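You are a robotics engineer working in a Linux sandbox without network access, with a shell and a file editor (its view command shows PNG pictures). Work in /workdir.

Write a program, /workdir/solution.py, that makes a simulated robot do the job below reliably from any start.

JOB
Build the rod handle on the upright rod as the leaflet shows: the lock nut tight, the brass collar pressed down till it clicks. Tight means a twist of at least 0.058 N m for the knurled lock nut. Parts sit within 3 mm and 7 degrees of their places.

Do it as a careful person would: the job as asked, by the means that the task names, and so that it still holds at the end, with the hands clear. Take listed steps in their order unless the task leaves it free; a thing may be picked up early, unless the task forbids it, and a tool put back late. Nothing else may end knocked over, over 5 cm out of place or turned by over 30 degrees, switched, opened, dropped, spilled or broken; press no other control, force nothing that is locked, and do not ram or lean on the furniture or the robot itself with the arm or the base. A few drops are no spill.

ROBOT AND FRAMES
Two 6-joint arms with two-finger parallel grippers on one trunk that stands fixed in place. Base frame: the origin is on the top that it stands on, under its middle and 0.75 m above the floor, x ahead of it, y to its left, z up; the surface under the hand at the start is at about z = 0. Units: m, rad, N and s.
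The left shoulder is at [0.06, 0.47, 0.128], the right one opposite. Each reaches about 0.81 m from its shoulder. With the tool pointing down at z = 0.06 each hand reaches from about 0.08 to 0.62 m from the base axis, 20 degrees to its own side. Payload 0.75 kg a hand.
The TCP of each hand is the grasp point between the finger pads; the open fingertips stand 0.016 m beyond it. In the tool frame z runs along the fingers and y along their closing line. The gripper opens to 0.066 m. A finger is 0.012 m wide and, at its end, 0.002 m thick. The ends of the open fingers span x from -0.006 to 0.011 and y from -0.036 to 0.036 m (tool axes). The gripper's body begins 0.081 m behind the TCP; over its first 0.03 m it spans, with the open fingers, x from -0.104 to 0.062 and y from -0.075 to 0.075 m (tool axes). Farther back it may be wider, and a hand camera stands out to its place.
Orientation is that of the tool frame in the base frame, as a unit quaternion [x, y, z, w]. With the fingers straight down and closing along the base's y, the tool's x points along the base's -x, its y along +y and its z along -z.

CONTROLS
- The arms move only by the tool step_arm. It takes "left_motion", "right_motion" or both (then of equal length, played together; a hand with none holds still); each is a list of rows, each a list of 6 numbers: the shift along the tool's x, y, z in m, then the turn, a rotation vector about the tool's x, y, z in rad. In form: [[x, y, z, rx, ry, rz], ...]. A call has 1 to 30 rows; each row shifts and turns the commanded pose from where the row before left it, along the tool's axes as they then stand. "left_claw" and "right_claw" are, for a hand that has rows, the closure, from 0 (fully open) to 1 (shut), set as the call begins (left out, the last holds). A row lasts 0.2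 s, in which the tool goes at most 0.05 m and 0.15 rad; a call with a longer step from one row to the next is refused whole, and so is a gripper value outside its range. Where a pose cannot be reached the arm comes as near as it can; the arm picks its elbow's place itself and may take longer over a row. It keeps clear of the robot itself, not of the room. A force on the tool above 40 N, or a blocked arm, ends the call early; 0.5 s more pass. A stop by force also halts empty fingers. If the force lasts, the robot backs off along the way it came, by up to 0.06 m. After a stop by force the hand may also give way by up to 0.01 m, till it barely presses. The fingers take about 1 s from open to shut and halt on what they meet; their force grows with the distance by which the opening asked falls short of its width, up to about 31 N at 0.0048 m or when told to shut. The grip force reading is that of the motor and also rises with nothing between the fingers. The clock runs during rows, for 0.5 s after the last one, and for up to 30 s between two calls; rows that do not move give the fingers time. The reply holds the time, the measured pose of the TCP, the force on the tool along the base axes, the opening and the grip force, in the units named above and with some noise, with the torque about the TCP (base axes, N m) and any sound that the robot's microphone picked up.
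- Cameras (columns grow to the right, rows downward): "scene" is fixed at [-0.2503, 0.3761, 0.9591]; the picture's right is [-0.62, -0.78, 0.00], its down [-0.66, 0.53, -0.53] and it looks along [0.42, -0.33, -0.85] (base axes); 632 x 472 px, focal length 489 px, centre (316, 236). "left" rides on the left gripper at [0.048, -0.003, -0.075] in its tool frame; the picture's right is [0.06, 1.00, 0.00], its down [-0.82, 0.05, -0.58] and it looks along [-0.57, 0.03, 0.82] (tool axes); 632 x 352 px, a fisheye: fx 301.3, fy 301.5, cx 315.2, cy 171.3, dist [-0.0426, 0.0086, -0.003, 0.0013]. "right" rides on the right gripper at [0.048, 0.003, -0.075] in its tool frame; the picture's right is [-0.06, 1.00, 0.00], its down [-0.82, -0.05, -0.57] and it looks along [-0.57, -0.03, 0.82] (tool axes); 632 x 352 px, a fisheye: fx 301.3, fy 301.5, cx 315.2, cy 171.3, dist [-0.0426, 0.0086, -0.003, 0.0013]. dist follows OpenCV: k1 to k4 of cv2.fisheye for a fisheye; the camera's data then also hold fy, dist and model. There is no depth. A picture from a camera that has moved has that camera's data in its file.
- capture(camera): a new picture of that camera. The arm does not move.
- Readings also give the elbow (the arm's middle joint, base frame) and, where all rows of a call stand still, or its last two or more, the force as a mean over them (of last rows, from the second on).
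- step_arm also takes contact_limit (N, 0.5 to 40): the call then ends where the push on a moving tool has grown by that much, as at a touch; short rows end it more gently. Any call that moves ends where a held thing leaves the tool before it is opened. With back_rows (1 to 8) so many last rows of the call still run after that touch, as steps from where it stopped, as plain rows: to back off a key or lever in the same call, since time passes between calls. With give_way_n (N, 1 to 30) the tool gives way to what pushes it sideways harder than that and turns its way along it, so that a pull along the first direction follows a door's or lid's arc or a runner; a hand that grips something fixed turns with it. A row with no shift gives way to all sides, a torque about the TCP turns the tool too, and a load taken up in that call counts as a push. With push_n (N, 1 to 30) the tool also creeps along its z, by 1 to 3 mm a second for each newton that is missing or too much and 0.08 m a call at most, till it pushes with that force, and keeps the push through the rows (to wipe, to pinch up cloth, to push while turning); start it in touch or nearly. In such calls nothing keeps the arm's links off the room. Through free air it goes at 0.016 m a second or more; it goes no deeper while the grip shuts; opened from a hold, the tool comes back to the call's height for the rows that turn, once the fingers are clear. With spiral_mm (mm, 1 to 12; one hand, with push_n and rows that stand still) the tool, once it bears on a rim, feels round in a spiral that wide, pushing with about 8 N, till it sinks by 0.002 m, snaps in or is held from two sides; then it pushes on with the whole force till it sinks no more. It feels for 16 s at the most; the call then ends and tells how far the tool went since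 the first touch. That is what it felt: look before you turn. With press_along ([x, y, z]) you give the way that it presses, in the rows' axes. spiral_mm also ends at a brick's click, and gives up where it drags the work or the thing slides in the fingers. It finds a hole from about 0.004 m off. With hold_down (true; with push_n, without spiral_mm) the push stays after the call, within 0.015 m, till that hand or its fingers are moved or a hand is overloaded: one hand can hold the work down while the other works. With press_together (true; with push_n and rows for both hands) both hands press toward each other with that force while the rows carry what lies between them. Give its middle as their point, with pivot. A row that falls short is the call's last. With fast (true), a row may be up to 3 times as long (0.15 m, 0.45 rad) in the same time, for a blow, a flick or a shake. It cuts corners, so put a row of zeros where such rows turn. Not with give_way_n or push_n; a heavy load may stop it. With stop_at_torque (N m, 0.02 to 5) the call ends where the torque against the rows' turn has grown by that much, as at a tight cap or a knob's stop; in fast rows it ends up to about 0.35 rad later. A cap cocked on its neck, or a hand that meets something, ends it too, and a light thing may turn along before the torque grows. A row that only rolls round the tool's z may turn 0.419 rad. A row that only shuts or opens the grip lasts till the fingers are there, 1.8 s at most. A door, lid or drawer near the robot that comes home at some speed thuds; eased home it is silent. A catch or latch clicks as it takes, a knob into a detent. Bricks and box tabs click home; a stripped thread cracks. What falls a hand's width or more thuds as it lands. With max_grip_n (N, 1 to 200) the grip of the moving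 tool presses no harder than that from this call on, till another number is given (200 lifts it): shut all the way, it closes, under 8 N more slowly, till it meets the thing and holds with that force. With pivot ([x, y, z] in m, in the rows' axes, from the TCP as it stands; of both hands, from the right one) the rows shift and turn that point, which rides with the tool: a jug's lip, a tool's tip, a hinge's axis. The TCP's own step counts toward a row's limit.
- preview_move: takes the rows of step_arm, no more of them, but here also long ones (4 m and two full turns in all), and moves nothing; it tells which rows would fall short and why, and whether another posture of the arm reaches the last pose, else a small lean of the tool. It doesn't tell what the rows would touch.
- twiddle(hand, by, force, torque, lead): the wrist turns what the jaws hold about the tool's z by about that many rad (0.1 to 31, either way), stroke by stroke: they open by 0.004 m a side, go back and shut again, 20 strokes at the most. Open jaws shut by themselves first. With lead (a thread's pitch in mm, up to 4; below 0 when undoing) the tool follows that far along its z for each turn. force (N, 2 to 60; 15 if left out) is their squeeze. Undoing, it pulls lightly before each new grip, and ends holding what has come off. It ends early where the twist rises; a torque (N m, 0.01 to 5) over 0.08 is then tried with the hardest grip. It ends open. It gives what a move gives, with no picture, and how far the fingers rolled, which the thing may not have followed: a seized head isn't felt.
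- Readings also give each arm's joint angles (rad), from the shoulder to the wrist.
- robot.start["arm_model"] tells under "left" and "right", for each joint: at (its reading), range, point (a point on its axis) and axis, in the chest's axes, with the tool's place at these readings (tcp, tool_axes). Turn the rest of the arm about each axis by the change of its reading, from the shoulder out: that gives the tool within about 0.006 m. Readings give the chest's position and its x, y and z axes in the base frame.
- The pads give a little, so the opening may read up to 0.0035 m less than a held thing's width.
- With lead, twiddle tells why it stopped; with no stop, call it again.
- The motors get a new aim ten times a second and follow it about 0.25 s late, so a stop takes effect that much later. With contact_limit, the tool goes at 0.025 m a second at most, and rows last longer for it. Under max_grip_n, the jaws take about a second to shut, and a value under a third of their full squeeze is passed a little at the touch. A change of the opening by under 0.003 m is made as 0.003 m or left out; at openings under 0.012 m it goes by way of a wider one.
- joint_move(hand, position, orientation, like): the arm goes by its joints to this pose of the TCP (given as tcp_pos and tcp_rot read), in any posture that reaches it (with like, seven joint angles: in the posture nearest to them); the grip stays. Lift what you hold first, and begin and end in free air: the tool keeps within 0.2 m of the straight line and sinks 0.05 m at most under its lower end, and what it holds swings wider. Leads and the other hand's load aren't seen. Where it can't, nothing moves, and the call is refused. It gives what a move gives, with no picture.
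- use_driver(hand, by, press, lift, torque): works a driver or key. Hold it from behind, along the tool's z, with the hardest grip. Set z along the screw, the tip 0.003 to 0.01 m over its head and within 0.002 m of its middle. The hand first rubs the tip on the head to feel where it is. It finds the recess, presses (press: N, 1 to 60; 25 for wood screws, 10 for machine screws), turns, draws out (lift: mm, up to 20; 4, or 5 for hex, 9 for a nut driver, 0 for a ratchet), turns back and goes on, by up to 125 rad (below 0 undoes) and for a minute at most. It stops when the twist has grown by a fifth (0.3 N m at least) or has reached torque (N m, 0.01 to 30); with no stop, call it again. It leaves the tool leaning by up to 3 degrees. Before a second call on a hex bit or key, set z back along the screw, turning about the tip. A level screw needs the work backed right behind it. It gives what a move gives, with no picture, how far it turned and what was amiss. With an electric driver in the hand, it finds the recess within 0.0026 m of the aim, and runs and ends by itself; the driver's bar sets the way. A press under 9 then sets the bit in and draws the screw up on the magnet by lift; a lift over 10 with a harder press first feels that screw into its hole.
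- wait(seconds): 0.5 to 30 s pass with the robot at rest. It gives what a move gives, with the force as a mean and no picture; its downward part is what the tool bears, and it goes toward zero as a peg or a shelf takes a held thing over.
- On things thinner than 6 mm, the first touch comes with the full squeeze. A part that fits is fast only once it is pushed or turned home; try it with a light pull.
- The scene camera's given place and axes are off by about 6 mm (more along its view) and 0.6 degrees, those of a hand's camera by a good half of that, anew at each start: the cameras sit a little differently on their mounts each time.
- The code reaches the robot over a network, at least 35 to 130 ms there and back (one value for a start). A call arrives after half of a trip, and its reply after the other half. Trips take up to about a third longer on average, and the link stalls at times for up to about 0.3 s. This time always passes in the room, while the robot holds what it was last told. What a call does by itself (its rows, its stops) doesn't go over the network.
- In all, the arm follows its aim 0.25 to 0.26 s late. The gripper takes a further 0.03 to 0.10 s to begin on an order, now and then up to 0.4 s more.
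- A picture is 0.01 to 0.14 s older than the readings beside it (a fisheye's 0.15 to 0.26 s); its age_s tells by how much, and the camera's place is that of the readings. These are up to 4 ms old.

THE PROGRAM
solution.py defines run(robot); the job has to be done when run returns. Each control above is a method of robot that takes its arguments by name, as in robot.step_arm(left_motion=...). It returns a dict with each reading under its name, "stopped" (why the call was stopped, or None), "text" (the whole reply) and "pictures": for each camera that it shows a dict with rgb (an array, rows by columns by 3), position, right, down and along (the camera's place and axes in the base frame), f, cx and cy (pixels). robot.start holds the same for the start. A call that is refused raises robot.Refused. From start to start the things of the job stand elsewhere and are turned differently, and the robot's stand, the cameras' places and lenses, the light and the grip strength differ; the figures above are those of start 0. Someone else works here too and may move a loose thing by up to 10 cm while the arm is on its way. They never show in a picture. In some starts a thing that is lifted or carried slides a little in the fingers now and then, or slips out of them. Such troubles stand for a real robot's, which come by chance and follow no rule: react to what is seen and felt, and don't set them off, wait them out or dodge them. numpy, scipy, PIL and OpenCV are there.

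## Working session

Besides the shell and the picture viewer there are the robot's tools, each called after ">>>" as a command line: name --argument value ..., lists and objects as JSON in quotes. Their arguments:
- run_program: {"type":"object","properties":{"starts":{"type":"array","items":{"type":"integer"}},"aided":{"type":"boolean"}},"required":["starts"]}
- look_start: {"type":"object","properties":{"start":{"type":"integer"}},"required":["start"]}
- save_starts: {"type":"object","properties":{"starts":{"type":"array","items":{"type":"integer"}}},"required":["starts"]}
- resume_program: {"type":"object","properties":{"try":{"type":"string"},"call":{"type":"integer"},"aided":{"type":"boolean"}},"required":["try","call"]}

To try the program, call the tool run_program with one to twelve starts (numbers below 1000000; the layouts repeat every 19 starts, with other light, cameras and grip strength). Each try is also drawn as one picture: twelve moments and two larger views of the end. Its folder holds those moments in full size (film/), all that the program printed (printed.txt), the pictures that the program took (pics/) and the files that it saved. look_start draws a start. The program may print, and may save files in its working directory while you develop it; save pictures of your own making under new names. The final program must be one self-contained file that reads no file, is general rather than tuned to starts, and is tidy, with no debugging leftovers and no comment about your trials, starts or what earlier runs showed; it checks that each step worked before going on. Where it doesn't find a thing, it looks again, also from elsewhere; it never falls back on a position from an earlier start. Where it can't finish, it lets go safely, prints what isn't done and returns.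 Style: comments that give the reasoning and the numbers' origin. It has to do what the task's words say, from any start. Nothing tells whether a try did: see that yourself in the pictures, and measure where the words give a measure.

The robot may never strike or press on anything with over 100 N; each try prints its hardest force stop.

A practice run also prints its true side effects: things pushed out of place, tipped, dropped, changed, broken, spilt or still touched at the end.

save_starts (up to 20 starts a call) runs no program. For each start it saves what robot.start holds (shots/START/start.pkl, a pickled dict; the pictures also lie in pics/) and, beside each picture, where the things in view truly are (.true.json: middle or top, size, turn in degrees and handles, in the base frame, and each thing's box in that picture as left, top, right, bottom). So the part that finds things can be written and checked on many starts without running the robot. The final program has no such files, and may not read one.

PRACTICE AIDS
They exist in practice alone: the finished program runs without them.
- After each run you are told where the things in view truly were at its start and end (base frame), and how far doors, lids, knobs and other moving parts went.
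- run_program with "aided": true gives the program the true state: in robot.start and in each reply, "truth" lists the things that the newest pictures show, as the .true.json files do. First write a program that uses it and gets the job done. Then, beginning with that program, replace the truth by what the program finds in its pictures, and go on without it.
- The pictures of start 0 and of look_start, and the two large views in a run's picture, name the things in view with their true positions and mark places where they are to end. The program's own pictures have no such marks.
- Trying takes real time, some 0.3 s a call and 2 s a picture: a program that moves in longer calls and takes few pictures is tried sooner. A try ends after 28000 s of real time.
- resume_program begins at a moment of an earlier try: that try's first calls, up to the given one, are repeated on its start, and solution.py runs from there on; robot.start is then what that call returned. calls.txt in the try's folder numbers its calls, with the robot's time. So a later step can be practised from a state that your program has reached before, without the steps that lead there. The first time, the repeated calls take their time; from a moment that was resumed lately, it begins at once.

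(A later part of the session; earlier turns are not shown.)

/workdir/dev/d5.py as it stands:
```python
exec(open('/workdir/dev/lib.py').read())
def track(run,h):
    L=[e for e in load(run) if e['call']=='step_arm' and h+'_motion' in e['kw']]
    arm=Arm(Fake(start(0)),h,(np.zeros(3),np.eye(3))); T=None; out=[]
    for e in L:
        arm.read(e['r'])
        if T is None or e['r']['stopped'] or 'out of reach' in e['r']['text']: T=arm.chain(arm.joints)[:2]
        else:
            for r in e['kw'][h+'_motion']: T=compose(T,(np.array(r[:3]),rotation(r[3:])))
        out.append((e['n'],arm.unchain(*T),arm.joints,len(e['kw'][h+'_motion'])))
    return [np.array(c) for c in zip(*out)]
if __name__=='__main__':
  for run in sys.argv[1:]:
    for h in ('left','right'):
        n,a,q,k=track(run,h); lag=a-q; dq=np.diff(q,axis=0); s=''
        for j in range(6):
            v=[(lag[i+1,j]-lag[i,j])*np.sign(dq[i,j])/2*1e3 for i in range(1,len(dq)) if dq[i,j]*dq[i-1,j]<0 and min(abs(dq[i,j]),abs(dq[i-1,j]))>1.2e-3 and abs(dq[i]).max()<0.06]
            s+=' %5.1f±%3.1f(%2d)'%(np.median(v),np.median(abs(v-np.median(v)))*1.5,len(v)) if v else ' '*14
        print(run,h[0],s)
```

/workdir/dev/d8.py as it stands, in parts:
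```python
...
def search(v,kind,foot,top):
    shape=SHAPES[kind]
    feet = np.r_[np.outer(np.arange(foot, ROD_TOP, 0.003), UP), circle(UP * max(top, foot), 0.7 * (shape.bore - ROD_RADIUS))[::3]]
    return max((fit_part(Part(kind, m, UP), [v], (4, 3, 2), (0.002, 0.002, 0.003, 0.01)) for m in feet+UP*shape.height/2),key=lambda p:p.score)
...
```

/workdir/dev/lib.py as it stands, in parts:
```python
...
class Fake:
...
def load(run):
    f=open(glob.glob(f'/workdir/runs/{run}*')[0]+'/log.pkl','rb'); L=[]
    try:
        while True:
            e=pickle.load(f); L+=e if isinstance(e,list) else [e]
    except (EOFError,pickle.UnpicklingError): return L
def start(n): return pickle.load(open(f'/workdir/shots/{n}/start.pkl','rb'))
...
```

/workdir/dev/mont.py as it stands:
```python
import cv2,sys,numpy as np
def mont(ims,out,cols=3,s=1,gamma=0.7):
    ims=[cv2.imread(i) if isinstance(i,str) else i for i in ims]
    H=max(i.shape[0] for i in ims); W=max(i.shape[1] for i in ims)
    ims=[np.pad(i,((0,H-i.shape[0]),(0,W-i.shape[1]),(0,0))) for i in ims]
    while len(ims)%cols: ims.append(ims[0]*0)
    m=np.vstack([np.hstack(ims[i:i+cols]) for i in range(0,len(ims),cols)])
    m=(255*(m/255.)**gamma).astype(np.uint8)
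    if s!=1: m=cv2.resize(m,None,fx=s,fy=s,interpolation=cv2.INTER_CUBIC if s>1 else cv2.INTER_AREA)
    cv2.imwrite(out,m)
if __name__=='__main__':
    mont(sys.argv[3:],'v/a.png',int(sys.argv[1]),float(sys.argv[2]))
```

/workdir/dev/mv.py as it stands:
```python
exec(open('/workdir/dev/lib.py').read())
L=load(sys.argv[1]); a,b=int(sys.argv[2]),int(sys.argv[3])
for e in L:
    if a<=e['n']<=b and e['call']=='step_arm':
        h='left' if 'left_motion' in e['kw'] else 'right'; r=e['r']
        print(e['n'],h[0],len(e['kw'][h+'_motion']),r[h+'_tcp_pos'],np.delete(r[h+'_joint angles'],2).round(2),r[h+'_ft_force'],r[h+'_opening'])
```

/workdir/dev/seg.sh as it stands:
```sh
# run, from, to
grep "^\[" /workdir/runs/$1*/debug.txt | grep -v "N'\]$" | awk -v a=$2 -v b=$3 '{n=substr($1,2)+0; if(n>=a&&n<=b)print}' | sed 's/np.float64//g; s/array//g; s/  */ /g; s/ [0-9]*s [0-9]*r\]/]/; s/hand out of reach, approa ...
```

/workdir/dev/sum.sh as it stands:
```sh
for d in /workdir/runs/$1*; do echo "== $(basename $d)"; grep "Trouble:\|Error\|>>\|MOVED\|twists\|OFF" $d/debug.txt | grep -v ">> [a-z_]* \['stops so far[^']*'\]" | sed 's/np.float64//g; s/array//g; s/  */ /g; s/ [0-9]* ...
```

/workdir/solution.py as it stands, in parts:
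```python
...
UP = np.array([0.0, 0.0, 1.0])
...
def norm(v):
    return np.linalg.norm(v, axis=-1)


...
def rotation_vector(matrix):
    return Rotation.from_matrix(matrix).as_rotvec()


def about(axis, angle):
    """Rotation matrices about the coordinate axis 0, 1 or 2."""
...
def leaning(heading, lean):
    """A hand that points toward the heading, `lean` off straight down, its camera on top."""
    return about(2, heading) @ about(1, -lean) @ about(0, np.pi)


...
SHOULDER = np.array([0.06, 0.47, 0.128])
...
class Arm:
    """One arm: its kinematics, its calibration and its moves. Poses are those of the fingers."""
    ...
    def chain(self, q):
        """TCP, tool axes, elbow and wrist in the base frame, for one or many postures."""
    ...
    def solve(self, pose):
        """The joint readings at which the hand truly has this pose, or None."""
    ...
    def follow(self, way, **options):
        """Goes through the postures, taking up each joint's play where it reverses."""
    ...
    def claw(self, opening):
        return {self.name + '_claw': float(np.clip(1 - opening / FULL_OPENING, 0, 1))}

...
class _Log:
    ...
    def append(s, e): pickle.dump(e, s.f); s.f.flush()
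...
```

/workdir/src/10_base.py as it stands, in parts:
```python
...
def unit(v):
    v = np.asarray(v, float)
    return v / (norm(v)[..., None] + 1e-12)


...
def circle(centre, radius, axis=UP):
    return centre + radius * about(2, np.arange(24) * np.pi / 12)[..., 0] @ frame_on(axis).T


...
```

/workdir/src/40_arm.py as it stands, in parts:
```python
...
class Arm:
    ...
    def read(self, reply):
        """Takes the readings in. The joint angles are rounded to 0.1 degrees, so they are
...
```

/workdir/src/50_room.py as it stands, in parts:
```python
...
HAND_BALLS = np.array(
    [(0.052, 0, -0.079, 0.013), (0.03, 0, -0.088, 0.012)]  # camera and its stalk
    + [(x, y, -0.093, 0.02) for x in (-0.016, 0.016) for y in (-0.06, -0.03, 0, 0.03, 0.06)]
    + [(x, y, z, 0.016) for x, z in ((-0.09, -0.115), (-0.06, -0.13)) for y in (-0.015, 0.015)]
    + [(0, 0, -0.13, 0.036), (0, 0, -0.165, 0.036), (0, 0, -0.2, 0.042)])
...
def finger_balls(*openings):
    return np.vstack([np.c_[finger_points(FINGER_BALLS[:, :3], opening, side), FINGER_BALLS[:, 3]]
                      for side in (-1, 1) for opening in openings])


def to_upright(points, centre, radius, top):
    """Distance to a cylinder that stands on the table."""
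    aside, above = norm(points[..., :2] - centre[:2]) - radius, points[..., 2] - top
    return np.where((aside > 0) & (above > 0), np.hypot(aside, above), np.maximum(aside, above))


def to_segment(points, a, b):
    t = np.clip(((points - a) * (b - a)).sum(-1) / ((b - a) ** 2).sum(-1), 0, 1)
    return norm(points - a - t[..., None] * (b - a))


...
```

```bash
cd /workdir && cat dev/p_prev.py; python3 dev/mv.py 024_start51 628 700 | cut -c1-110; grep "plan pale" runs/024_start51/debug.txt | tail -12 | sed 's/np.float64//g; s/array//g; s/  */ /g' | cut -c1-150 | uniq -f4; python3 -c "
import pickle; d=pickle.load(open('dev/selfc.pkl','rb')); print(type(d),len(d)); print(d[0] if isinstance(d,list) else list(d)[:3])" | cut -c1-600
```

```text
import pickle
def run(robot):
    arms = [Arm(robot, n, (np.zeros(3), np.eye(3))) for n in ('left', 'right')]
    P = np.array([0.0, -0.5, 1.75, 0.0, 1.88, 0.0])
    for arm in arms:
        arm.follow([arm.joints - [0, 0.3, 0.1, 0, 0, 0], P], **arm.claw(FULL_OPENING))
    arm = arms[0]
    arm.follow([np.array([1.2, -0.3, 1.8, 0, 1.2, 0.8])])
    rng = np.random.default_rng(1)
    out = []
    while len(out) < 500:
        if len(out) % 4:
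            q = rng.uniform([0, -0.7, 2.3, -1.2, 0.4, -2], [2.6, 0.5, 3.0, 1.2, 2.1, 2.9])
        else:
            q = rng.uniform([1.2, -0.2, 1.0, -1.2, 0.4, -2], [2.1, 0.7, 2.2, 1.2, 2.1, 2.9])
        if arm.chain(q)[0][2] < 0.0: continue
        Q = np.linspace(arm.aim, q, 31)
        tcp, axes = arm.chain(Q)[:2]
        back = axes[:-1].transpose(0, 2, 1)
        rows = np.c_[(back @ np.diff(tcp, axis=0)[..., None])[..., 0], rotation_vector(back @ axes[1:])]
        try:
            r = robot.preview_move(left_motion=rows.tolist())
        except robot.Refused as e:
            print(e); out.append((Q, 'refused')); continue
        out.append((Q, r['text']))
        if len(out) < 3: print({k: v for k, v in r.items() if k != 'pictures'})
    pickle.dump((out, arm.joints, arm.aim), open('prev.pkl', 'wb'))
630 l 30 [0.0732, 0.1168, 0.0794] [ 1.66 -0.08  2.25 -0.38  0.65 -0.39] [1.4, -0.7, 4.1] 0.0655
631 l 14 [-0.0036, 0.1111, 0.071] [ 2.1   0.01  2.42 -1.4   0.71 -1.02] [-0.3, -2.3, 4.6] 0.0655
634 l 30 [-0.0563, 0.1854, 0.0765] [ 1.57 -0.08  2.35  0.81  0.92  0.5 ] [-0.3, -1.5, 5.6] 0.0655
635 l 10 [0.0478, 0.1009, 0.0769] [ 1.3  -0.04  2.47  1.56  0.59  0.92] [0.4, -1.0, 4.9] 0.0655
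638 l 30 [-0.0011, 0.1658, 0.07] [ 1.98  0.18  1.97 -0.35  1.33 -0.5 ] [3.4, 8.5, 0.5] 0.0437
639 l 7 [0.0028, 0.0752, 0.0595] [ 2.07  0.32  1.95 -0.89  1.12 -0.96] [2.3, 4.5, 3.0] 0.0437
642 l 6 [0.0026, 0.0747, 0.0595] [ 2.07  0.32  1.95 -0.89  1.12 -0.96] [3.0, 3.8, 3.2] 0.0437
643 l 5 [0.0019, 0.0742, 0.0597] [ 2.07  0.32  1.95 -0.89  1.12 -0.96] [1.8, 1.9, 3.4] 0.0577
644 l 4 [0.002, 0.0747, 0.0938] [ 2.07  0.25  1.91 -0.85  1.2  -1.06] [1.2, -0.8, -7.6] 0.0577
645 l 8 [-0.0063, 0.1119, 0.0702] [ 2.1   0.    2.42 -1.37  0.68 -1.05] [-6.6, -7.7, -4.9] 0.0655
648 l 30 [-0.0114, 0.1852, 0.0709] [1.47 0.07 2.16 0.56 1.2  0.49] [0.2, -1.6, 5.0] 0.0655
649 l 9 [0.0527, 0.0893, 0.0747] [1.19 0.15 2.2  1.15 0.96 0.93] [0.3, -0.8, 5.4] 0.0655
652 l 30 [0.0308, 0.1303, 0.0657] [ 1.99  0.18  2.05 -0.65  1.17 -0.76] [-1.1, -2.6, 4.4] 0.0437
653 l 5 [0.0011, 0.0836, 0.0546] [ 2.07  0.23  2.09 -0.96  0.95 -1.09] [-0.5, -1.9, 4.9] 0.0437
656 l 5 [0.0008, 0.0833, 0.0537] [ 2.07  0.23  2.09 -0.96  0.94 -1.09] [-1.7, -1.4, 4.9] 0.0437
657 l 5 [0.0007, 0.0832, 0.0532] [ 2.07  0.23  2.1  -0.97  0.94 -1.08] [-1.1, -1.3, 4.5] 0.0577
658 l 4 [-0.0011, 0.0848, 0.0884] [ 2.08  0.15  2.06 -0.9   1.01 -1.21] [0.5, -0.5, -8.0] 0.0577
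659 l 9 [-0.006, 0.1151, 0.0678] [ 2.1  -0.    2.43 -1.37  0.68 -1.05] [-7.2, -8.2, -4.8] 0.0655
662 l 30 [-0.0117, 0.1866, 0.0672] [1.48 0.08 2.17 0.56 1.2  0.49] [1.2, -0.7, 5.0] 0.0655
663 l 9 [0.0522, 0.0916, 0.0709] [1.18 0.16 2.21 1.14 0.96 0.92] [-1.1, 1.5, 4.0] 0.0655
666 l 30 [0.0038, 0.098, 0.0509] [ 2.05  0.28  1.98 -0.74  1.11 -0.93] [4.7, 8.4, 2.9] 0.0437
667 l 1 [0.0007, 0.0869, 0.0514] [ 2.06  0.3   1.96 -0.8   1.11 -0.97] [4.4, 8.4, 2.6] 0.0437
668 l 5 [0.0004, 0.0859, 0.0513] [ 2.06  0.31  1.96 -0.8   1.11 -0.98] [5.6, 8.9, 2.1] 0.0577
669 l 4 [-0.003, 0.0858, 0.0877] [ 2.07  0.24  1.91 -0.76  1.2  -1.06] [0.5, -0.4, -7.7] 0.0577
670 l 9 [-0.0086, 0.1146, 0.0704] [ 2.11 -0.    2.42 -1.36  0.69 -1.04] [-7.5, -8.5, -5.2] 0.0655
673 l 30 [-0.0106, 0.1836, 0.0696] [1.47 0.06 2.17 0.56 1.18 0.49] [-0.3, -2.2, 5.3] 0.0655
674 l 9 [0.0573, 0.0906, 0.0729] [1.18 0.15 2.21 1.13 0.94 0.93] [0.4, -1.4, 4.7] 0.0655
677 l 30 [0.0284, 0.1281, 0.0664] [ 1.99  0.19  2.03 -0.64  1.18 -0.76] [-0.6, -1.3, 4.7] 0.0437
678 l 5 [0.0013, 0.0826, 0.0553] [ 2.07  0.24  2.07 -0.94  0.97 -1.08] [-0.7, -2.0, 5.0] 0.0437
681 l 5 [0.0011, 0.0825, 0.0549] [ 2.07  0.24  2.07 -0.94  0.97 -1.08] [0.4, -1.2, 5.3] 0.0437
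682 l 5 [0.0011, 0.083, 0.0542] [ 2.07  0.24  2.07 -0.94  0.97 -1.09] [-0.5, -0.3, 3.3] 0.0577
683 l 4 [0.0005, 0.0832, 0.0874] [ 2.07  0.18  2.03 -0.88  1.04 -1.2 ] [0.3, -1.7, -8.0] 0.0577
684 l 9 [-0.0078, 0.1154, 0.0689] [ 2.11 -0.01  2.43 -1.38  0.67 -1.04] [-6.2, -7.6, -3.5] 0.0655
687 l 30 [-0.0078, 0.1884, 0.0681] [1.46 0.06 2.17 0.55 1.2  0.48] [0.5, -1.3, 5.8] 0.0655
688 l 9 [0.0519, 0.0936, 0.0707] [1.19 0.15 2.22 1.14 0.95 0.92] [0.5, -0.3, 4.2] 0.0655
691 l 8 [0.0292, 0.0821, 0.061] [1.45 0.02 2.4  1.53 0.4  1.12] [1.8, -0.8, -7.1] 0.0437
694 l 5 [0.0247, 0.0862, 0.0304] [1.47 0.1  2.44 1.77 0.39 0.88] [0.6, -0.8, 5.5] 0.0437
695 l 1 [0.0266, 0.0853, 0.0306] [1.47 0.1  2.43 1.74 0.38 0.9 ] [-0.7, 8.6, 1.6] 0.0437
696 l 1 [0.0277, 0.083, 0.0322] [1.46 0.1  2.42 1.77 0.38 0.87] [-1.0, 8.6, 3.5] 0.0437
699 l 4 [0.0293, 0.0868, 0.0126] [1.45 0.16 2.44 1.9  0.41 0.72] [-1.1, 2.4, 10.2] 0.0441
700 l 1 [0.0297, 0.0846, 0.0128] [1.46 0.16 2.43 1.9  0.4  0.73] [1.5, 13.3, 7.2] 0.0437
[253 335s 619r] plan pale [-0.1538 0.2901 0.0071] ('left', (-1.9), ([-0.67, -0.23, -0.71]), ([1.2, 0.1, 2.5, 1.1, 0.9, 0.6]))
[261 356s 641r] plan pale [-0.1541 0.2903 0.0063] ('left', (-1.8), ([-0.68, -0.19, -0.71]), ([1.2, 0.2, 2.4, 1. , 0.9, 0.6]))
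[629 814s 1808r] plan pale [-0.1595 0.1809 0.0072] ('left', (-3.3), ([ 0.58, -0.41, -0.71]), ([ 2.1, 0.3, 2.1, -1. , 0.9, -0.9]))
[637 836s 1834r] plan pale [-0.159 0.181 0.0059] ('left', (-3.0), ([ 0.65, -0.29, -0.71]), ([ 2.1, 0.4, 2. , -0.9, 1. , -0.9]))
[651 865s 1868r] plan pale [-0.159 0.181 0.0063] ('left', (-3.3), ([ 0.57, -0.42, -0.71]), ([ 2.1, 0.3, 2.1, -1.1, 0.9, -0.9]))
[665 894s 1905r] plan pale [-0.159 0.1811 0.0063] ('left', (-3.0), ([ 0.65, -0.27, -0.71]), ([ 2.1, 0.4, 2. , -0.9, 1. , -0.9]))
[676 919s 1933r] plan pale [-0.1589 0.1812 0.0064] ('left', (-3.3), ([ 0.58, -0.4 , -0.71]), ([ 2.1, 0.4, 2.1, -1. , 0.9, -0.9]))
[690 948s 1967r] plan pale [-0.1591 0.1809 0.0061] ('left', (-3.1), ([-0.35, -0.61, -0.71]), ([1.5, 0.2, 2.4, 1.9, 0.4, 0.7]))
<class 'tuple'> 2
[array([[ 1.21405883, -0.285     ,  1.81      , -0.01294763,  1.1955    ,
         0.81104853],
       [ 1.22894485, -0.25365276,  1.78876638,  0.02337592,  1.18665378,
         0.78649024],
       [ 1.24383087, -0.22230551,  1.76753277,  0.05969946,  1.17780756,
         0.76193194],
       ...,
       [ 0.98200262, -0.30623538,  2.30843037, -0.0290955 ,  1.3551492 ,
         1.57498879],
       [ 0.96415214, -0.30786887,  2.34677117, -0.03033764,  1.36742991,
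         1.63375342],
       [ 0.94630166, -0.30950236,  2.38511197, -0.03157978,  1.37971062,
         1.69251806]], shape=(13608, 6)), array([[ 1.5489943 ,  0.420313  ,  1.33224365,  0.8043321 ,  0.9964601 ,
         0.25848683],
       [ 0.70025243, -0.36016799,  2.57144145, -0.39850114,  1.21749349,
         2.30697134],
       [ 1.33539235, -0.5471632 ,  2.69012069,  0.63019012,  1.42977533,
         2.41057324],
       ...,
       [ 1.70531817,  0.32024211,  1.58578562, -0.30666511,  1.49301933,
         0.53319484],
       [ 2.38526517, -0.47728844,  2.91450352, -1.09065569,  0.69755361,
         0.65901739],
       [ 0.91952595, -0.3119526 ,  2.44262316, -0.033443  ,  1.39813168,
         1.78066501]], shape=(216, 6))]
```

```bash
cd /workdir && cat > dev/p_prev.py <<'EOF'

import pickle, re
def run(robot):
    arms = [Arm(robot, n, (np.zeros(3), np.eye(3))) for n in ('left', 'right')]
    P = np.array([0.0, -0.5, 1.75, 0.0, 1.88, 0.0])
    for arm in arms:
        arm.follow([arm.joints - [0, 0.3, 0.1, 0, 0, 0], P], **arm.claw(0.044))
    arm = arms[0]
    arm.follow([np.array([1.4, -0.1, 1.9, 0, 1.2, 0.0])])
    rng = np.random.default_rng(int(abs(robot.start['left_tcp_pos'][0]) * 1e4))
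    out = []
    while len(out) < 700:
        trunk = len(out) % 2
        c = np.zeros(3) if trunk else SHOULDER * [1, 1, 0]
        a = rng.uniform(0.3, 2.2) * (1 if trunk else -1)
        u = about(2, a)[:, 0]
        axes = leaning(rng.uniform(-3.14, 3.14), rng.choice([0.1, 0.4, 0.785, 0.785, 0.785, 1.0])) @ about(2, rng.normal() * 0.15)
        z = rng.choice([0.01, 0.03, 0.06, 0.1])
        r0 = rng.uniform(0.13, 0.27)
        way = [arm.solve((c + u * r0 + UP * (z + 0.06), axes))] + [arm.solve((c + u * r + UP * z, axes)) for r in r0 - np.arange(16) * 0.006]
        if any(q is None for q in way) or abs(np.diff(way, axis=0)).max() > 0.5 or min(q[4] for q in way) < 0.3: continue
        tcp, ax, el, wr = arm.chain(way[-1])
        if min(norm((np.linspace(tcp, wr, 9) - c)[:, :2])) > (0.09 if trunk else 0.14): continue
        tcp, ax, el, wr = arm.chain(way[1])
        if min(norm((np.linspace(tcp, wr, 9) - c)[:, :2])) < (0.09 if trunk else 0.13): continue
        Q = np.r_[np.linspace(arm.aim, way[0], 14)[:-1], way]
        tcp, axes = arm.chain(Q)[:2]
        back = axes[:-1].transpose(0, 2, 1)
        rows = np.c_[(back @ np.diff(tcp, axis=0)[..., None])[..., 0], rotation_vector(back @ axes[1:])]
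        try:
            r = robot.preview_move(left_motion=rows.tolist())
        except robot.Refused as e:
            out.append((Q, 'refused')); continue
        out.append((Q, r['text']))
    pickle.dump((out, arm.joints, arm.aim), open('prev.pkl', 'wb'))
EOF
cat src/[1-5]*.py dev/p_prev.py > solution.py
```

```text
(no output)
```

>>> run_program --starts '[41,40]' --aided true

```text
start 41: the program ran to its end; ended at 84 s after 703 calls; force stops 0; side effects: none; picture: runs/025_start41/film.png
truly, at the start (base frame, m): rubber butt ring middle [0.137, 0.237, 0.016], turned -94.0 degrees; pale cork ring middle [0.027, -0.16, 0.006], turned 101.0 degrees; pale cork ring middle [0.312, 0.183, 0.012], turned 17.0 degrees; dark cork ring middle [0.085, 0.204, 0.016], turned -156.0 degrees; pale cork ring middle [0.333, 0.124, 0.006], turned -177.0 degrees; dark cork ring middle [0.116, 0.134, 0.016], turned 0.0 degrees; reel seat middle [0.253, -0.112, 0.043], turned -143.0 degrees; sliding hood middle [0.205, -0.267, 0.017], turned 57.0 degrees; dark cork ring middle [0.281, 0.008, 0.016], turned 148.0 degrees; pale cork ring middle [0.033, 0.326, 0.006], turned 41.0 degrees; cork nose cone middle [0.277, -0.183, 0.02], turned 100.0 degrees; knurled lock nut middle [0.139, -0.193, 0.016], turned 79.0 degrees; brass collar middle [0.022, -0.233, 0.005], turned 103.0 degrees; leaflet middle [0.483, -0.293, 0.133], turned -80.0 degrees; paint box middle [0.449, -0.69, 0.008], turned -175.0 degrees; art brush middle [0.636, -0.715, 0.125], turned -175.0 degrees
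truly, at the end (base frame, m): rubber butt ring middle [0.137, 0.237, 0.016], turned -94.0 degrees; pale cork ring middle [0.027, -0.16, 0.006], turned 101.0 degrees; pale cork ring middle [0.312, 0.183, 0.012], turned 17.0 degrees; dark cork ring middle [0.085, 0.204, 0.016], turned -156.0 degrees; pale cork ring middle [0.333, 0.124, 0.006], turned -177.0 degrees; dark cork ring middle [0.116, 0.134, 0.016], turned 0.0 degrees; reel seat middle [0.253, -0.112, 0.043], turned -143.0 degrees; sliding hood middle [0.205, -0.267, 0.017], turned 57.0 degrees; dark cork ring middle [0.281, 0.008, 0.016], turned 148.0 degrees; pale cork ring middle [0.033, 0.326, 0.006], turned 41.0 degrees; cork nose cone middle [0.277, -0.183, 0.02], turned 100.0 degrees; knurled lock nut middle [0.139, -0.193, 0.016], turned 79.0 degrees; brass collar middle [0.022, -0.233, 0.005], turned 103.0 degrees; rod stand middle [0.183, 0.0, 0.125], turned -90.0 degrees; rod work board middle [0.183, 0.0, 0.008], turned -90.0 degrees; leaflet middle [0.483, -0.293, 0.133], turned -80.0 degrees

start 40: the program ran to its end; ended at 90 s after 703 calls; force stops 0; side effects: none; picture: runs/025_start40/film.png
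truly, at the start (base frame, m): rubber butt ring middle [0.039, 0.327, 0.006], turned 87.0 degrees; pale cork ring middle [0.109, 0.16, 0.016], turned -84.0 degrees; pale cork ring middle [0.316, 0.246, 0.012], turned 43.0 degrees; dark cork ring middle [0.201, -0.116, 0.016], turned 32.0 degrees; pale cork ring middle [0.275, 0.089, 0.016], turned -50.0 degrees; dark cork ring middle [0.179, 0.154, 0.016], turned -23.0 degrees; reel seat middle [0.281, -0.006, 0.043], turned 151.0 degrees; sliding hood middle [0.103, -0.275, 0.017], turned -11.0 degrees; dark cork ring middle [0.334, 0.156, 0.006], turned -47.0 degrees; pale cork ring middle [0.031, 0.226, 0.006], turned 161.0 degrees; cork nose cone middle [0.274, -0.14, 0.02], turned 144.0 degrees; knurled lock nut middle [0.141, -0.202, 0.016], turned 14.0 degrees; brass collar middle [0.186, -0.226, 0.015], turned -95.0 degrees; rod stand middle [0.183, 0.0, 0.125], turned -90.0 degrees; rod work board middle [0.183, 0.0, 0.008], turned -90.0 degrees; leaflet middle [0.483, -0.265, 0.133], turned -85.0 degrees
truly, at the end (base frame, m): rubber butt ring middle [0.039, 0.327, 0.006], turned 87.0 degrees; pale cork ring middle [0.109, 0.16, 0.016], turned -84.0 degrees; pale cork ring middle [0.316, 0.246, 0.012], turned 43.0 degrees; dark cork ring middle [0.201, -0.116, 0.016], turned 32.0 degrees; pale cork ring middle [0.275, 0.089, 0.016], turned -50.0 degrees; dark cork ring middle [0.179, 0.154, 0.016], turned -23.0 degrees; reel seat middle [0.281, -0.006, 0.043], turned 151.0 degrees; sliding hood middle [0.103, -0.275, 0.017], turned -11.0 degrees; dark cork ring middle [0.334, 0.156, 0.006], turned -47.0 degrees; pale cork ring middle [0.031, 0.226, 0.006], turned 161.0 degrees; cork nose cone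 middle [0.274, -0.14, 0.02], turned 144.0 degrees; knurled lock nut middle [0.141, -0.202, 0.016], turned 14.0 degrees; brass collar middle [0.186, -0.226, 0.015], turned -95.0 degrees; rod stand middle [0.183, 0.0, 0.125], turned -90.0 degrees; rod work board middle [0.183, 0.0, 0.008], turned -90.0 degrees; leaflet middle [0.483, -0.265, 0.133], turned -85.0 degrees
```

```bash
cd /workdir && cat > dev/f1.py <<'EOF'
exec(open('/workdir/dev/lib.py').read())
import re,collections
arm=Arm(Fake(start(0)),'left',(np.zeros(3),np.eye(3)))
C=collections.Counter(); pairs=[[],[]]; free=[]
for run in ('025_start40','025_start41'):
    out,j,a=pickle.load(open(f'runs/{run}/prev.pkl','rb'))
    for i,(Q,t) in enumerate(out):
        m=re.search(r'row (\d+): ([^;)]*)',t)
        if not m: C[t[:50]]+=1; free+=list(Q[14:]); continue
        k=int(m.group(1)); C[m.group(2)]+=1
        free+=list(Q[14:k])
        if k>14: pairs[i%2].append((Q[k-1],Q[k]))
print(C,[len(p) for p in pairs]); print(out[0][1],out[1][1],sep='\n')
pickle.dump((np.array(free),[np.array(p) for p in pairs]),open('dev/selfc2.pkl','wb'))
EOF
python3 dev/f1.py | cut -c1-700
```

```text
Counter({"the arm would meet the robot's body": 1121, 'every row is in reach': 279}) [513, 437]
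left hand would fall short: row 14, 15, 16, 17, 18, 19, 20, 21, 22, 23, 24, 25, 26, 27, 28, 29 (row 14: the arm would meet the robot's body; short by 0.034 m and 0.0 rad; no clear posture reaches the last pose from here)
left hand would fall short: row 25, 26, 27, 28, 29 (row 25: the arm would meet the robot's body; short by 0.007 m and 0.0 rad; no clear posture reaches the last pose from here)
```

```bash
cd /workdir && cat > dev/f2.py <<'EOF'
exec(open('/workdir/dev/lib.py').read())
arm=Arm(Fake(start(0)),'left',(np.zeros(3),np.eye(3)))
free,pairs=pickle.load(open('dev/selfc2.pkl','rb'))
tcp,ax,el,wr=arm.chain(free)
for name,c in (('base',SHOULDER),('trunk',0*UP)):
    print(name,'z bins',np.arange(0,0.28,0.02))
    for p in [(0,0,z) for z in (0.016,0,-0.04,-0.08,-0.12,-0.16,-0.2)]+[(0.052,0,-0.079),(-0.09,0,-0.115),(0,0.06,-0.093)]:
        P=tcp+ax@p; r=norm((P-c)[:,:2])
        print('%22s'%(p,),' '.join('%4d'%(1e3*r[m].min()) if m.any() else '   -' for m in [(abs(P[:,2]-z)<0.01) for z in np.arange(0,0.28,0.02)]))
EOF
python3 dev/f2.py
```

```text
base z bins [0.   0.02 0.04 0.06 0.08 0.1  0.12 0.14 0.16 0.18 0.2  0.22 0.24 0.26 0.28]
         (0, 0, 0.016)   82  109  109  108   79   68    -    -    -    -    -    -    -    -    -
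             (0, 0, 0)   96  101  115  121    -   81    -    -    -    -    -    -    -    -    -
         (0, 0, -0.04)    -    -  123  130  143  126  103  100    -    -    -    -    -    -    -
         (0, 0, -0.08)    -    -    -  162  138  140  144  117  108   98    -    -    -    -    -
         (0, 0, -0.12)    -    -    -    -  184  166  145  138  127  104    -   97    -    -    -
         (0, 0, -0.16)    -    -    -    -    -  182  154  134  149  124  108   97   97   95    -
          (0, 0, -0.2)    -    -    -    -    -    -  156  143  123  150  109  135   98  122   85
    (0.052, 0, -0.079)    -    -    -    -    -   90   89   79  105   54   89    -    -    -    -
    (-0.09, 0, -0.115)  179  139  137  228  127  125   80   67   47   38   28    -    -    -    -
     (0, 0.06, -0.093)    -    -  222  132  122  116   83   71   55   39   42    -    -    -    -
trunk z bins [0.   0.02 0.04 0.06 0.08 0.1  0.12 0.14 0.16 0.18 0.2  0.22 0.24 0.26 0.28]
         (0, 0, 0.016)   36   54   40   46   34   39    -    -    -    -    -    -    -    -    -
             (0, 0, 0)   47   54   70   51    -   45    -    -    -    -    -    -    -    -    -
         (0, 0, -0.04)    -    -   75   68   77   66   66   56    -    -    -    -    -    -    -
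         (0, 0, -0.08)    -    -    -   94   83   67   76   63   69   56    -    -    -    -    -
         (0, 0, -0.12)    -    -    -    -   99   79   75   64   66   56    -   50    -    -    -
         (0, 0, -0.16)    -    -    -    -    -   75   65   66   75   60   47   46   42   65    -
          (0, 0, -0.2)    -    -    -    -    -    -   45   64   54   73   44   57   35   54   38
    (0.052, 0, -0.079)    -    -    -    -    -   36   21   40   48   24   38    -    -    -    -
    (-0.09, 0, -0.115)   61   69   67   78   56   49   36   33   26   26   11    -    -    -    -
     (0, 0.06, -0.093)    -    -  286   64   47   48   36   31   27   22   11    -    -    -    -
```

```bash
cd /workdir && cat > dev/f3.py <<'EOF'
exec(open('/workdir/dev/lib.py').read())
arm=Arm(Fake(start(0)),'left',(np.zeros(3),np.eye(3)))
free,pairs=pickle.load(open('dev/selfc2.pkl','rb'))
tcp,ax,el,wr=arm.chain(free)
B=np.r_[HAND_BALLS,finger_balls(0.044)]
ims=[]
for name,c,pr in (('base',SHOULDER,pairs[0]),('trunk',0*UP,pairs[1])):
  for z in (0.01,0.05,0.09,0.13,0.17,0.22):
    im=np.full((400,400,3),255,np.uint8)
    P=(tcp[:,None]+B[:,:3]@ax.transpose(0,2,1)); r2=B[:,3]**2-(P[...,2]-z)**2; r2=np.where(abs(P[...,2]-z)<0.008,np.maximum(r2,1e-6),r2)
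    idx=np.argwhere(r2>0)
    for i,k in idx:
        p=(P[i,k]-c)*1000; col=(0,160,0) if k>=len(HAND_BALLS) else (0,0,255) if k<2 else (255,0,0) if 12<=k<16 else (120,120,120) if k<12 else (0,200,255)
        cv2.circle(im,(int(200-p[1]),int(200-p[0])),int(r2[i,k]**.5*1000),col,-1)
    cv2.circle(im,(200,200),100,(0,0,0),1); cv2.circle(im,(200,200),50,(0,0,0),1); cv2.putText(im,f'{name} {z}',(5,395),0,0.6,(255,0,255),2)
    ims.append(im)
mont(ims,'v/a.png',6,0.62,1)
EOF
rm -f v/a.png; python3 dev/f3.py
```

```text
(no output)
```

View /workdir/v/a.png

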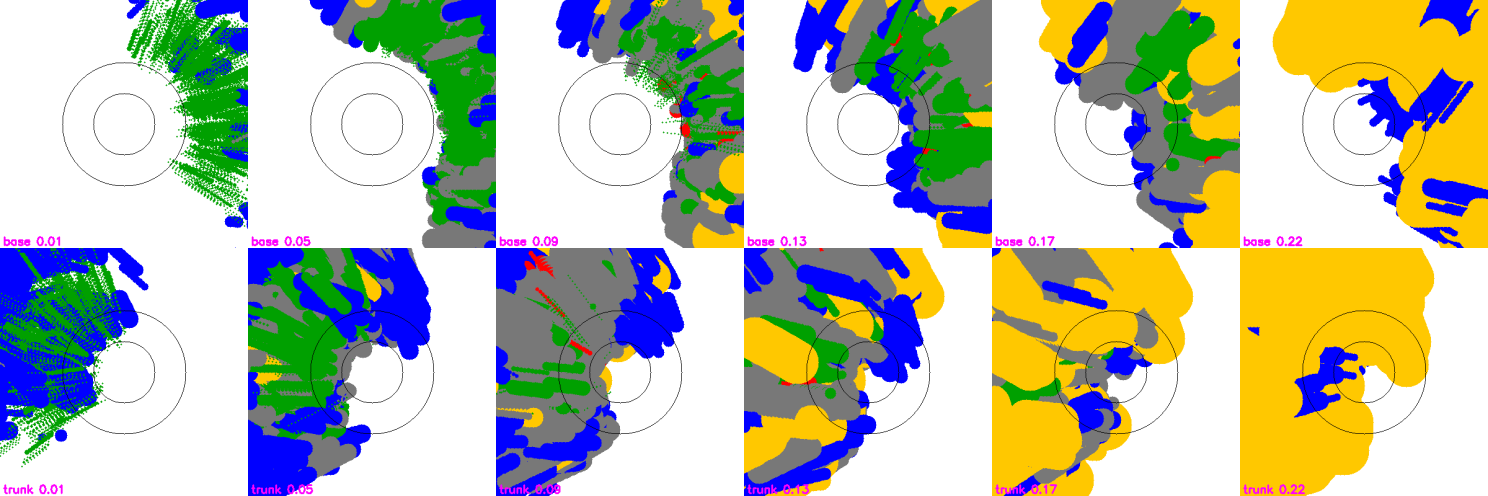

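View /workdir/runs/024_start41/film.png

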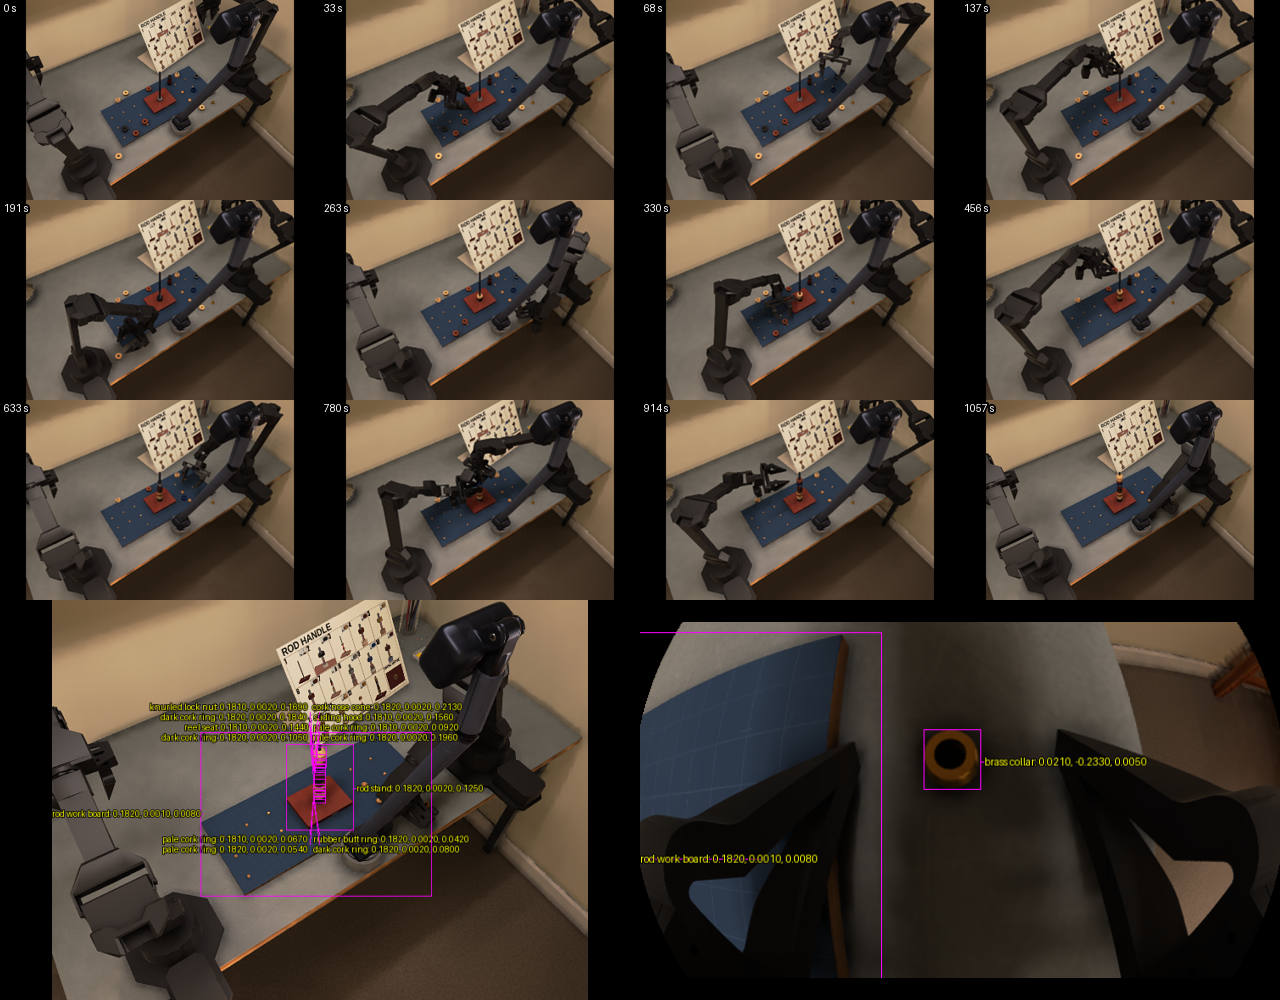

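```bash
cd /workdir && cat > dev/f4.py <<'EOF'
exec(open('/workdir/dev/lib.py').read())
arm=Arm(Fake(start(0)),'left',(np.zeros(3),np.eye(3)))
free,pairs=pickle.load(open('dev/selfc2.pkl','rb'))
B=np.r_[HAND_BALLS,finger_balls(0.044)]
lab=['cam']*2+['rail']*10+['back']*4+['body']*2+['wrist']+['fing']*(len(B)-19)+['fore']*5
def pts(q):
    tcp,ax,el,wr=arm.chain(q)
    return np.concatenate([tcp[:,None]+B[:,:3]@ax.transpose(0,2,1),np.linspace(wr,el,11)[1:6].transpose(1,0,2)],1),np.r_[B[:,3],[0.035]*5]
for name,c,pr,obs in (('base',SHOULDER,pairs[0],[(0.108,0.088),(0.065,0.17)]),('trunk',0*UP,pairs[1],[(0.055,0.11),(0.035,2)])):
    q=pr.mean(1); P,r=pts(q)
    d=np.min([to_upright(P,c,*o) for o in obs],0)-r; k=d.argmin(1); dm=d.min(1)
    print(name)
    for l in sorted(set(lab)):
        m=np.array([lab[i]==l for i in k])
        if m.any(): print(' ',l,m.sum(),np.percentile(dm[m],[0,10,50,90,100])*1e3)
    for i in np.argsort(-dm)[:8]:
        tcp,ax,el,wr=arm.chain(q[i]); print('   %.0f'%(dm[i]*1e3),lab[k[i]],((P[i,k[i]]-c*[1,1,0])*1e3).round(),'wr',((wr-c*[1,1,0])*1e3).round(),q[i].round(1), 'dir',(unit((c-P[i,k[i]])*[1,1,0])@ax).round(1))
EOF
python3 dev/f4.py
```

```text
base
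  back 43 [-21.4047 -20.6273 -10.3588   1.5012   5.3658]
  cam 8 [-7.2449 -7.242  -5.8966  0.3863  5.1877]
  fing 307 [-33.0162  -8.6338   0.0109   8.1612  17.0635]
  rail 155 [-34.6544 -23.047   -2.3521   7.4221  16.7885]
   17 fing [ -70. -106.   23.] wr [-219. -152.  171.] [ 2.5  0.1  2.4 -0.3  1.3 -0.2] dir [ 0.5 -0.7  0.5]
   17 rail [-66. -78. 153.] wr [ -51. -139.  259.] [ 1.9 -0.6  2.7  0.1  1.   2.2] dir [-0.9  0.5 -0.1]
   15 rail [-57. -95. 123.] wr [ -30. -152.  229.] [ 1.8 -0.4  2.7  0.1  0.8  2.2] dir [-0.9  0.5 -0.1]
   15 rail [ 98. -37. 123.] wr [125. -94. 229.] [ 0.6 -0.4  2.7 -0.1  0.8 -2.1] dir [-0.8 -0.7 -0.1]
   14 rail [-57. -88. 122.] wr [ -52. -150.  229.] [ 1.9 -0.4  2.7  0.1  0.8  2. ] dir [-0.7  0.7 -0.1]
   14 fing [115. -56. 106.] wr [ 117. -121.  244.] [ 0.8 -0.4  2.6 -0.4  1.1 -1.1] dir [-0.1 -1.  -0. ]
   13 rail [ 59. -85. 121.] wr [ 112. -115.  229.] [ 0.8 -0.4  2.7  0.1  0.8  1.9] dir [-0.5  0.9 -0. ]
   13 fing [111. -75.  85.] wr [ 163. -142.  214.] [ 0.7 -0.2  2.5 -0.2  1.1 -0.6] dir [ 0.6 -0.7  0.3]
trunk
  back 70 [-48.1954 -29.3304 -13.7395  -0.4399   4.2565]
  body 1 [-24.2608 -24.2608 -24.2608 -24.2608 -24.2608]
  cam 6 [-29.2976 -29.277  -29.2063 -15.104  -13.6727]
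  fing 97 [-24.0068 -20.6539 -10.063   -0.0207   2.9784]
  rail 234 [-47.071  -31.9582 -24.795  -10.4717   5.7569]
  wrist 29 [-43.7145 -36.7737 -25.8556  -6.7515  -4.5288]
   6 rail [-26.  55. 148.] wr [-98.  18. 241.] [ 1.9  0.5  1.4  0.   2.  -0.1] dir [-0.4  0.8 -0.5]
   4 back [-44.  33. 171.] wr [-64.  82. 284.] [1.9 0.3 1.7 0.1 1.5 0.3] dir [-0.6  0.8 -0.2]
   4 back [-36.  66.  50.] wr [-18.  85. 171.] [1.8 0.4 1.9 0.6 1.4 0.5] dir [-0.7 -0.2 -0.7]
   4 rail [-52.  27. 177.] wr [-147.   74.  241.] [ 2.1  0.4  1.6 -0.6  1.6 -0.8] dir [0.6 0.6 0.6]
   3 fing [-15.  57.  26.] wr [-59. 211. 171.] [ 2.   0.2  2.3 -1.5  0.6 -0.9] dir [0.7 0.2 0.7]
   2 rail [-61.  47.  93.] wr [-134.  129.  151.] [ 2.1  0.5  1.9 -0.9  1.1 -0.7] dir [0.6 0.4 0.7]
   2 fing [15. 57. 25.] wr [-91. 174. 171.] [ 2.   0.3  2.2 -1.1  0.9 -1. ] dir [0.3 0.9 0.3]
   2 fing [-2. 59. 26.] wr [ 68. 230. 138.] [1.5 0.2 2.5 2.3 0.7 0.4] dir [ 0.5 -0.5  0.7]
```

```bash
cd /workdir && cat > dev/f5.py <<'EOF'
exec(open('/workdir/dev/lib.py').read())
arm=Arm(Fake(start(0)),'left',(np.zeros(3),np.eye(3)))
free,pairs=pickle.load(open('dev/selfc2.pkl','rb'))
q=np.r_[pairs[0].mean(1),pairs[1].mean(1)]; n0=len(pairs[0])
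tcp,ax,el,wr=arm.chain(q)
B0=np.array([(0.003,0.025,0.005,0.01),(0.005,0.028,-0.03,0.015),(0.0,0.03,-0.06,0.02),(0,0.05,-0.093,0.025),(-0.08,0,-0.115,0.02),(0.05,0,-0.08,0.013),(0,0,-0.13,0.03),(0,0,-0.19,0.03)])
O0=np.array([0.108,0.088,0.05,0.17,0.035,0.045,0.08,0.02])
def D(x):
    B=x[:B0.size].reshape(-1,4); o=x[B0.size:]; B=np.r_[B,B*[1,-1,1,1]]
    P=tcp[:,None]+B[:,:3]@ax.transpose(0,2,1)
    return np.array([to_upright(P,SHOULDER,o[0],o[1]),to_upright(P,SHOULDER,o[2],o[3]),to_segment(P,SHOULDER,el[:,None])-o[4],to_upright(P,0*UP,o[5],o[6]),to_upright(P,0*UP,o[7],2)])-B[:,3]
x0=np.r_[B0.ravel(),O0]
s=least_squares(lambda x:np.r_[D(x).min((0,2)),(x-x0)*0.15]*1e3,x0,loss='soft_l1',f_scale=2,x_scale=0.01)
print((s.x[:B0.size].reshape(-1,4)*1e3).round(),(s.x[B0.size:]*1e3).round())
d=D(s.x); dm=d.min((0,2))*1e3
for o in range(5):
  for b in range(len(B0)):
    m=(d.min(2).argmin(0)==o)&(d.min(0).argmin(1)%len(B0)==b)
    if m.sum()>2: print(o,b,m.sum(),np.percentile(dm[m],[0,10,50,90,100]).round())
EOF
python3 dev/f5.py
cat > dev/f6.py <<'EOF'
exec(open('/workdir/dev/d5.py').read().split("if __name__")[0])
for run in ('024_start39','024_start44','024_start45','024_start52'):
    n,a,q,k=track(run,'left'); arm=Arm(Fake(start(0)),'left',(np.zeros(3),np.eye(3)))
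    t=arm.chain(q)[0]; m=(t[:,2]<0.08)&(norm((t-SHOULDER)[:,:2])<0.27); u=unit((t-SHOULDER)*[1,1,0]); d=(arm.chain(a)[0]-t)*1e3
    print(run,m.sum(),'radial',np.percentile((d*u).sum(1)[m],[0,10,50,90,100]).round(),'z',np.percentile(d[m,2],[0,10,50,90,100]).round(),np.median((a-q)[m],0)*1e3)
EOF
python3 dev/f6.py
```

```text
[[   2.   22.    2.    1.]
 [  21.   42.  -26.   -9.]
 [  -9.   36.  -41.    1.]
 [   1.   42.  -85.   19.]
 [-106.   23. -115.   -3.]
 [  46.    6.  -91.    7.]
 [   5.   -1. -128.   19.]
 [  26.   -0. -194.   23.]] [119.  98.  57. 164.  40.  57.  76.  32.]
0 0 234 [-30. -11.  -0.   5.  16.]
0 1 74 [-9. -4. -0.  4.  9.]
0 2 36 [-7. -5.  0.  2.  5.]
0 3 98 [-12.  -5.   1.  10.  20.]
0 4 25 [-15. -13.  -3.   4.  11.]
0 5 7 [-0. -0. -0.  0.  0.]
1 3 24 [-8. -5.  0.  8. 13.]
1 4 11 [-11.  -9.  -2.   4.   4.]
2 4 4 [-2. -1. -0.  3.  4.]
3 0 66 [-13.  -8.   1.   6.  14.]
3 1 40 [-7. -4. -0.  4.  7.]
3 2 22 [-6. -4.  0.  7.  8.]
3 3 111 [-16.  -8.  -1.   5.  15.]
3 4 43 [-6. -4.  1.  4.  9.]
4 0 7 [ 4.  5.  7. 13. 15.]
4 1 9 [-8. -8. -2.  2.  2.]
4 3 83 [-29. -13.  -1.  14.  33.]
4 4 42 [-20.  -9.   1.  13.  18.]
4 5 5 [-1. -1. -0.  2.  2.]
4 7 9 [-9. -7. -0. 12. 22.]
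024_start39 8 radial [-4. -4. -2.  3.  4.] z [-5. -4. -2.  5.  8.] [  0.0444  15.3908  -4.0108 -14.2399   4.9058   2.5801]
024_start44 30 radial [-7. -6.  0.  4.  6.] z [-5. -3.  1.  5.  8.] [ 4.8407 -7.1414  1.5176 -1.0333 -1.3135  1.4788]
024_start45 18 radial [-6. -4. -3.  2.  3.] z [ 1.  2.  3.  7. 12.] [ -2.1833 -19.5995  11.1962   4.7456   5.0161 -15.6048]
024_start52 13 radial [-1.  0.  3.  9. 10.] z [-4. -1.  3.  8.  8.] [-10.9061  -8.6307 -10.7683   3.7576   2.7682 -17.1013]
```

```bash
cd /workdir && grep TROUBLE runs/024_start52/debug.txt runs/024_start44/debug.txt | cut -c1-60; n=$(grep "passed its limit" runs/024_start52/debug.txt | head -1 | sed 's/^\[//; s/ .*//'); sh dev/seg.sh 024_start52 $((n-8)) $((n+3)) 170; python3 dev/mv.py 024_start52 $((n-8)) $((n+3))
```

```text
runs/024_start52/debug.txt:[68 120s 223r] TROUBLE Traceback 
runs/024_start52/debug.txt:[122 194s 337r] TROUBLE Traceback
runs/024_start52/debug.txt:[548 728s 1348r] TROUBLE Tracebac
runs/024_start52/debug.txt:[608 813s 1725r] TROUBLE Tracebac
runs/024_start44/debug.txt:[512 677s 1307r] TROUBLE Tracebac
[114] foot [ -0.5 0.3 240.1] [-1.3, 1.4, -4.9]
[114] settle 2.1 [-0.5 0.3 -1.9]
[115] foot [ -0.4 0. 236.5] [9.2, -17.4, 7.2]
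[116] foot [ -0.4 0.5 236.5] [-5.8, 12.1, -3.9]
[117] foot [ -0.2 0.5 231.2] [2.5, -3.2, 6.9]
[118] foot [ -0.3 0.5 226.7] [9.2, -13.4, 5.6]
[119] foot [ -0.1 -0.2 221.4] [-0.9, -1.7, 4.4]
[121] look left matches 162 corr [-0.1 0. -0.1] [-0.04 -0.02 0.02]
[121] measure moved 0.1 lean 45 op 28.5 rubber [ -0.1 0.1 225.5] tilt 0.5 score 0.69 err [-0.1 0.1 0.5] true tilt 1 yaw -148.0
[122] >> step_arm ['stops so far: 1, the hardest at 42 N', 'stopped in row 23 (left hand): the force on the tool passed its limit at 42 N (the readings are from after the
[122] TROUBLE Traceback (most recent call last):
114 l 1 [0.1859, -0.042, 0.2595] [1.13 0.19 1.43 0.66 1.   2.2 ] [-1.3, 1.4, -4.9] 0.0285
115 l 1 [0.1861, -0.0421, 0.2558] [1.13 0.18 1.45 0.67 0.97 2.18] [9.2, -17.4, 7.2] 0.0285
116 l 1 [0.1861, -0.0417, 0.2558] [1.13 0.19 1.45 0.67 0.98 2.17] [-5.8, 12.1, -3.9] 0.0285
117 l 1 [0.1864, -0.0418, 0.2506] [1.13 0.19 1.46 0.67 0.97 2.18] [2.5, -3.2, 6.9] 0.0285
118 l 1 [0.1863, -0.0419, 0.246] [1.13 0.19 1.47 0.67 0.96 2.18] [9.2, -13.4, 5.6] 0.0285
119 l 1 [0.1867, -0.0427, 0.2407] [1.13 0.2  1.48 0.69 0.95 2.16] [-0.9, -1.7, 4.4] 0.0285
122 l 23 [0.1891, -0.0443, 0.0937] [1.13 0.36 1.79 1.12 0.62 1.58] [-1.4, 2.9, -0.8] 0.0293
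123 l 5 [0.1889, -0.0444, 0.0938] [1.13 0.36 1.79 1.12 0.62 1.58] [1.7, -3.8, 0.3] 0.0444
124 l 5 [0.2048, -0.0017, 0.0982] [1.04 0.27 1.91 1.13 0.68 1.5 ] [6.4, -13.8, -5.6] 0.0444
125 l 16 [0.2531, 0.4704, 0.3168] [-0.03 -0.51  1.75  0.03  1.88 -0.02] [0.7, -1.2, -8.1] 0.0444
```

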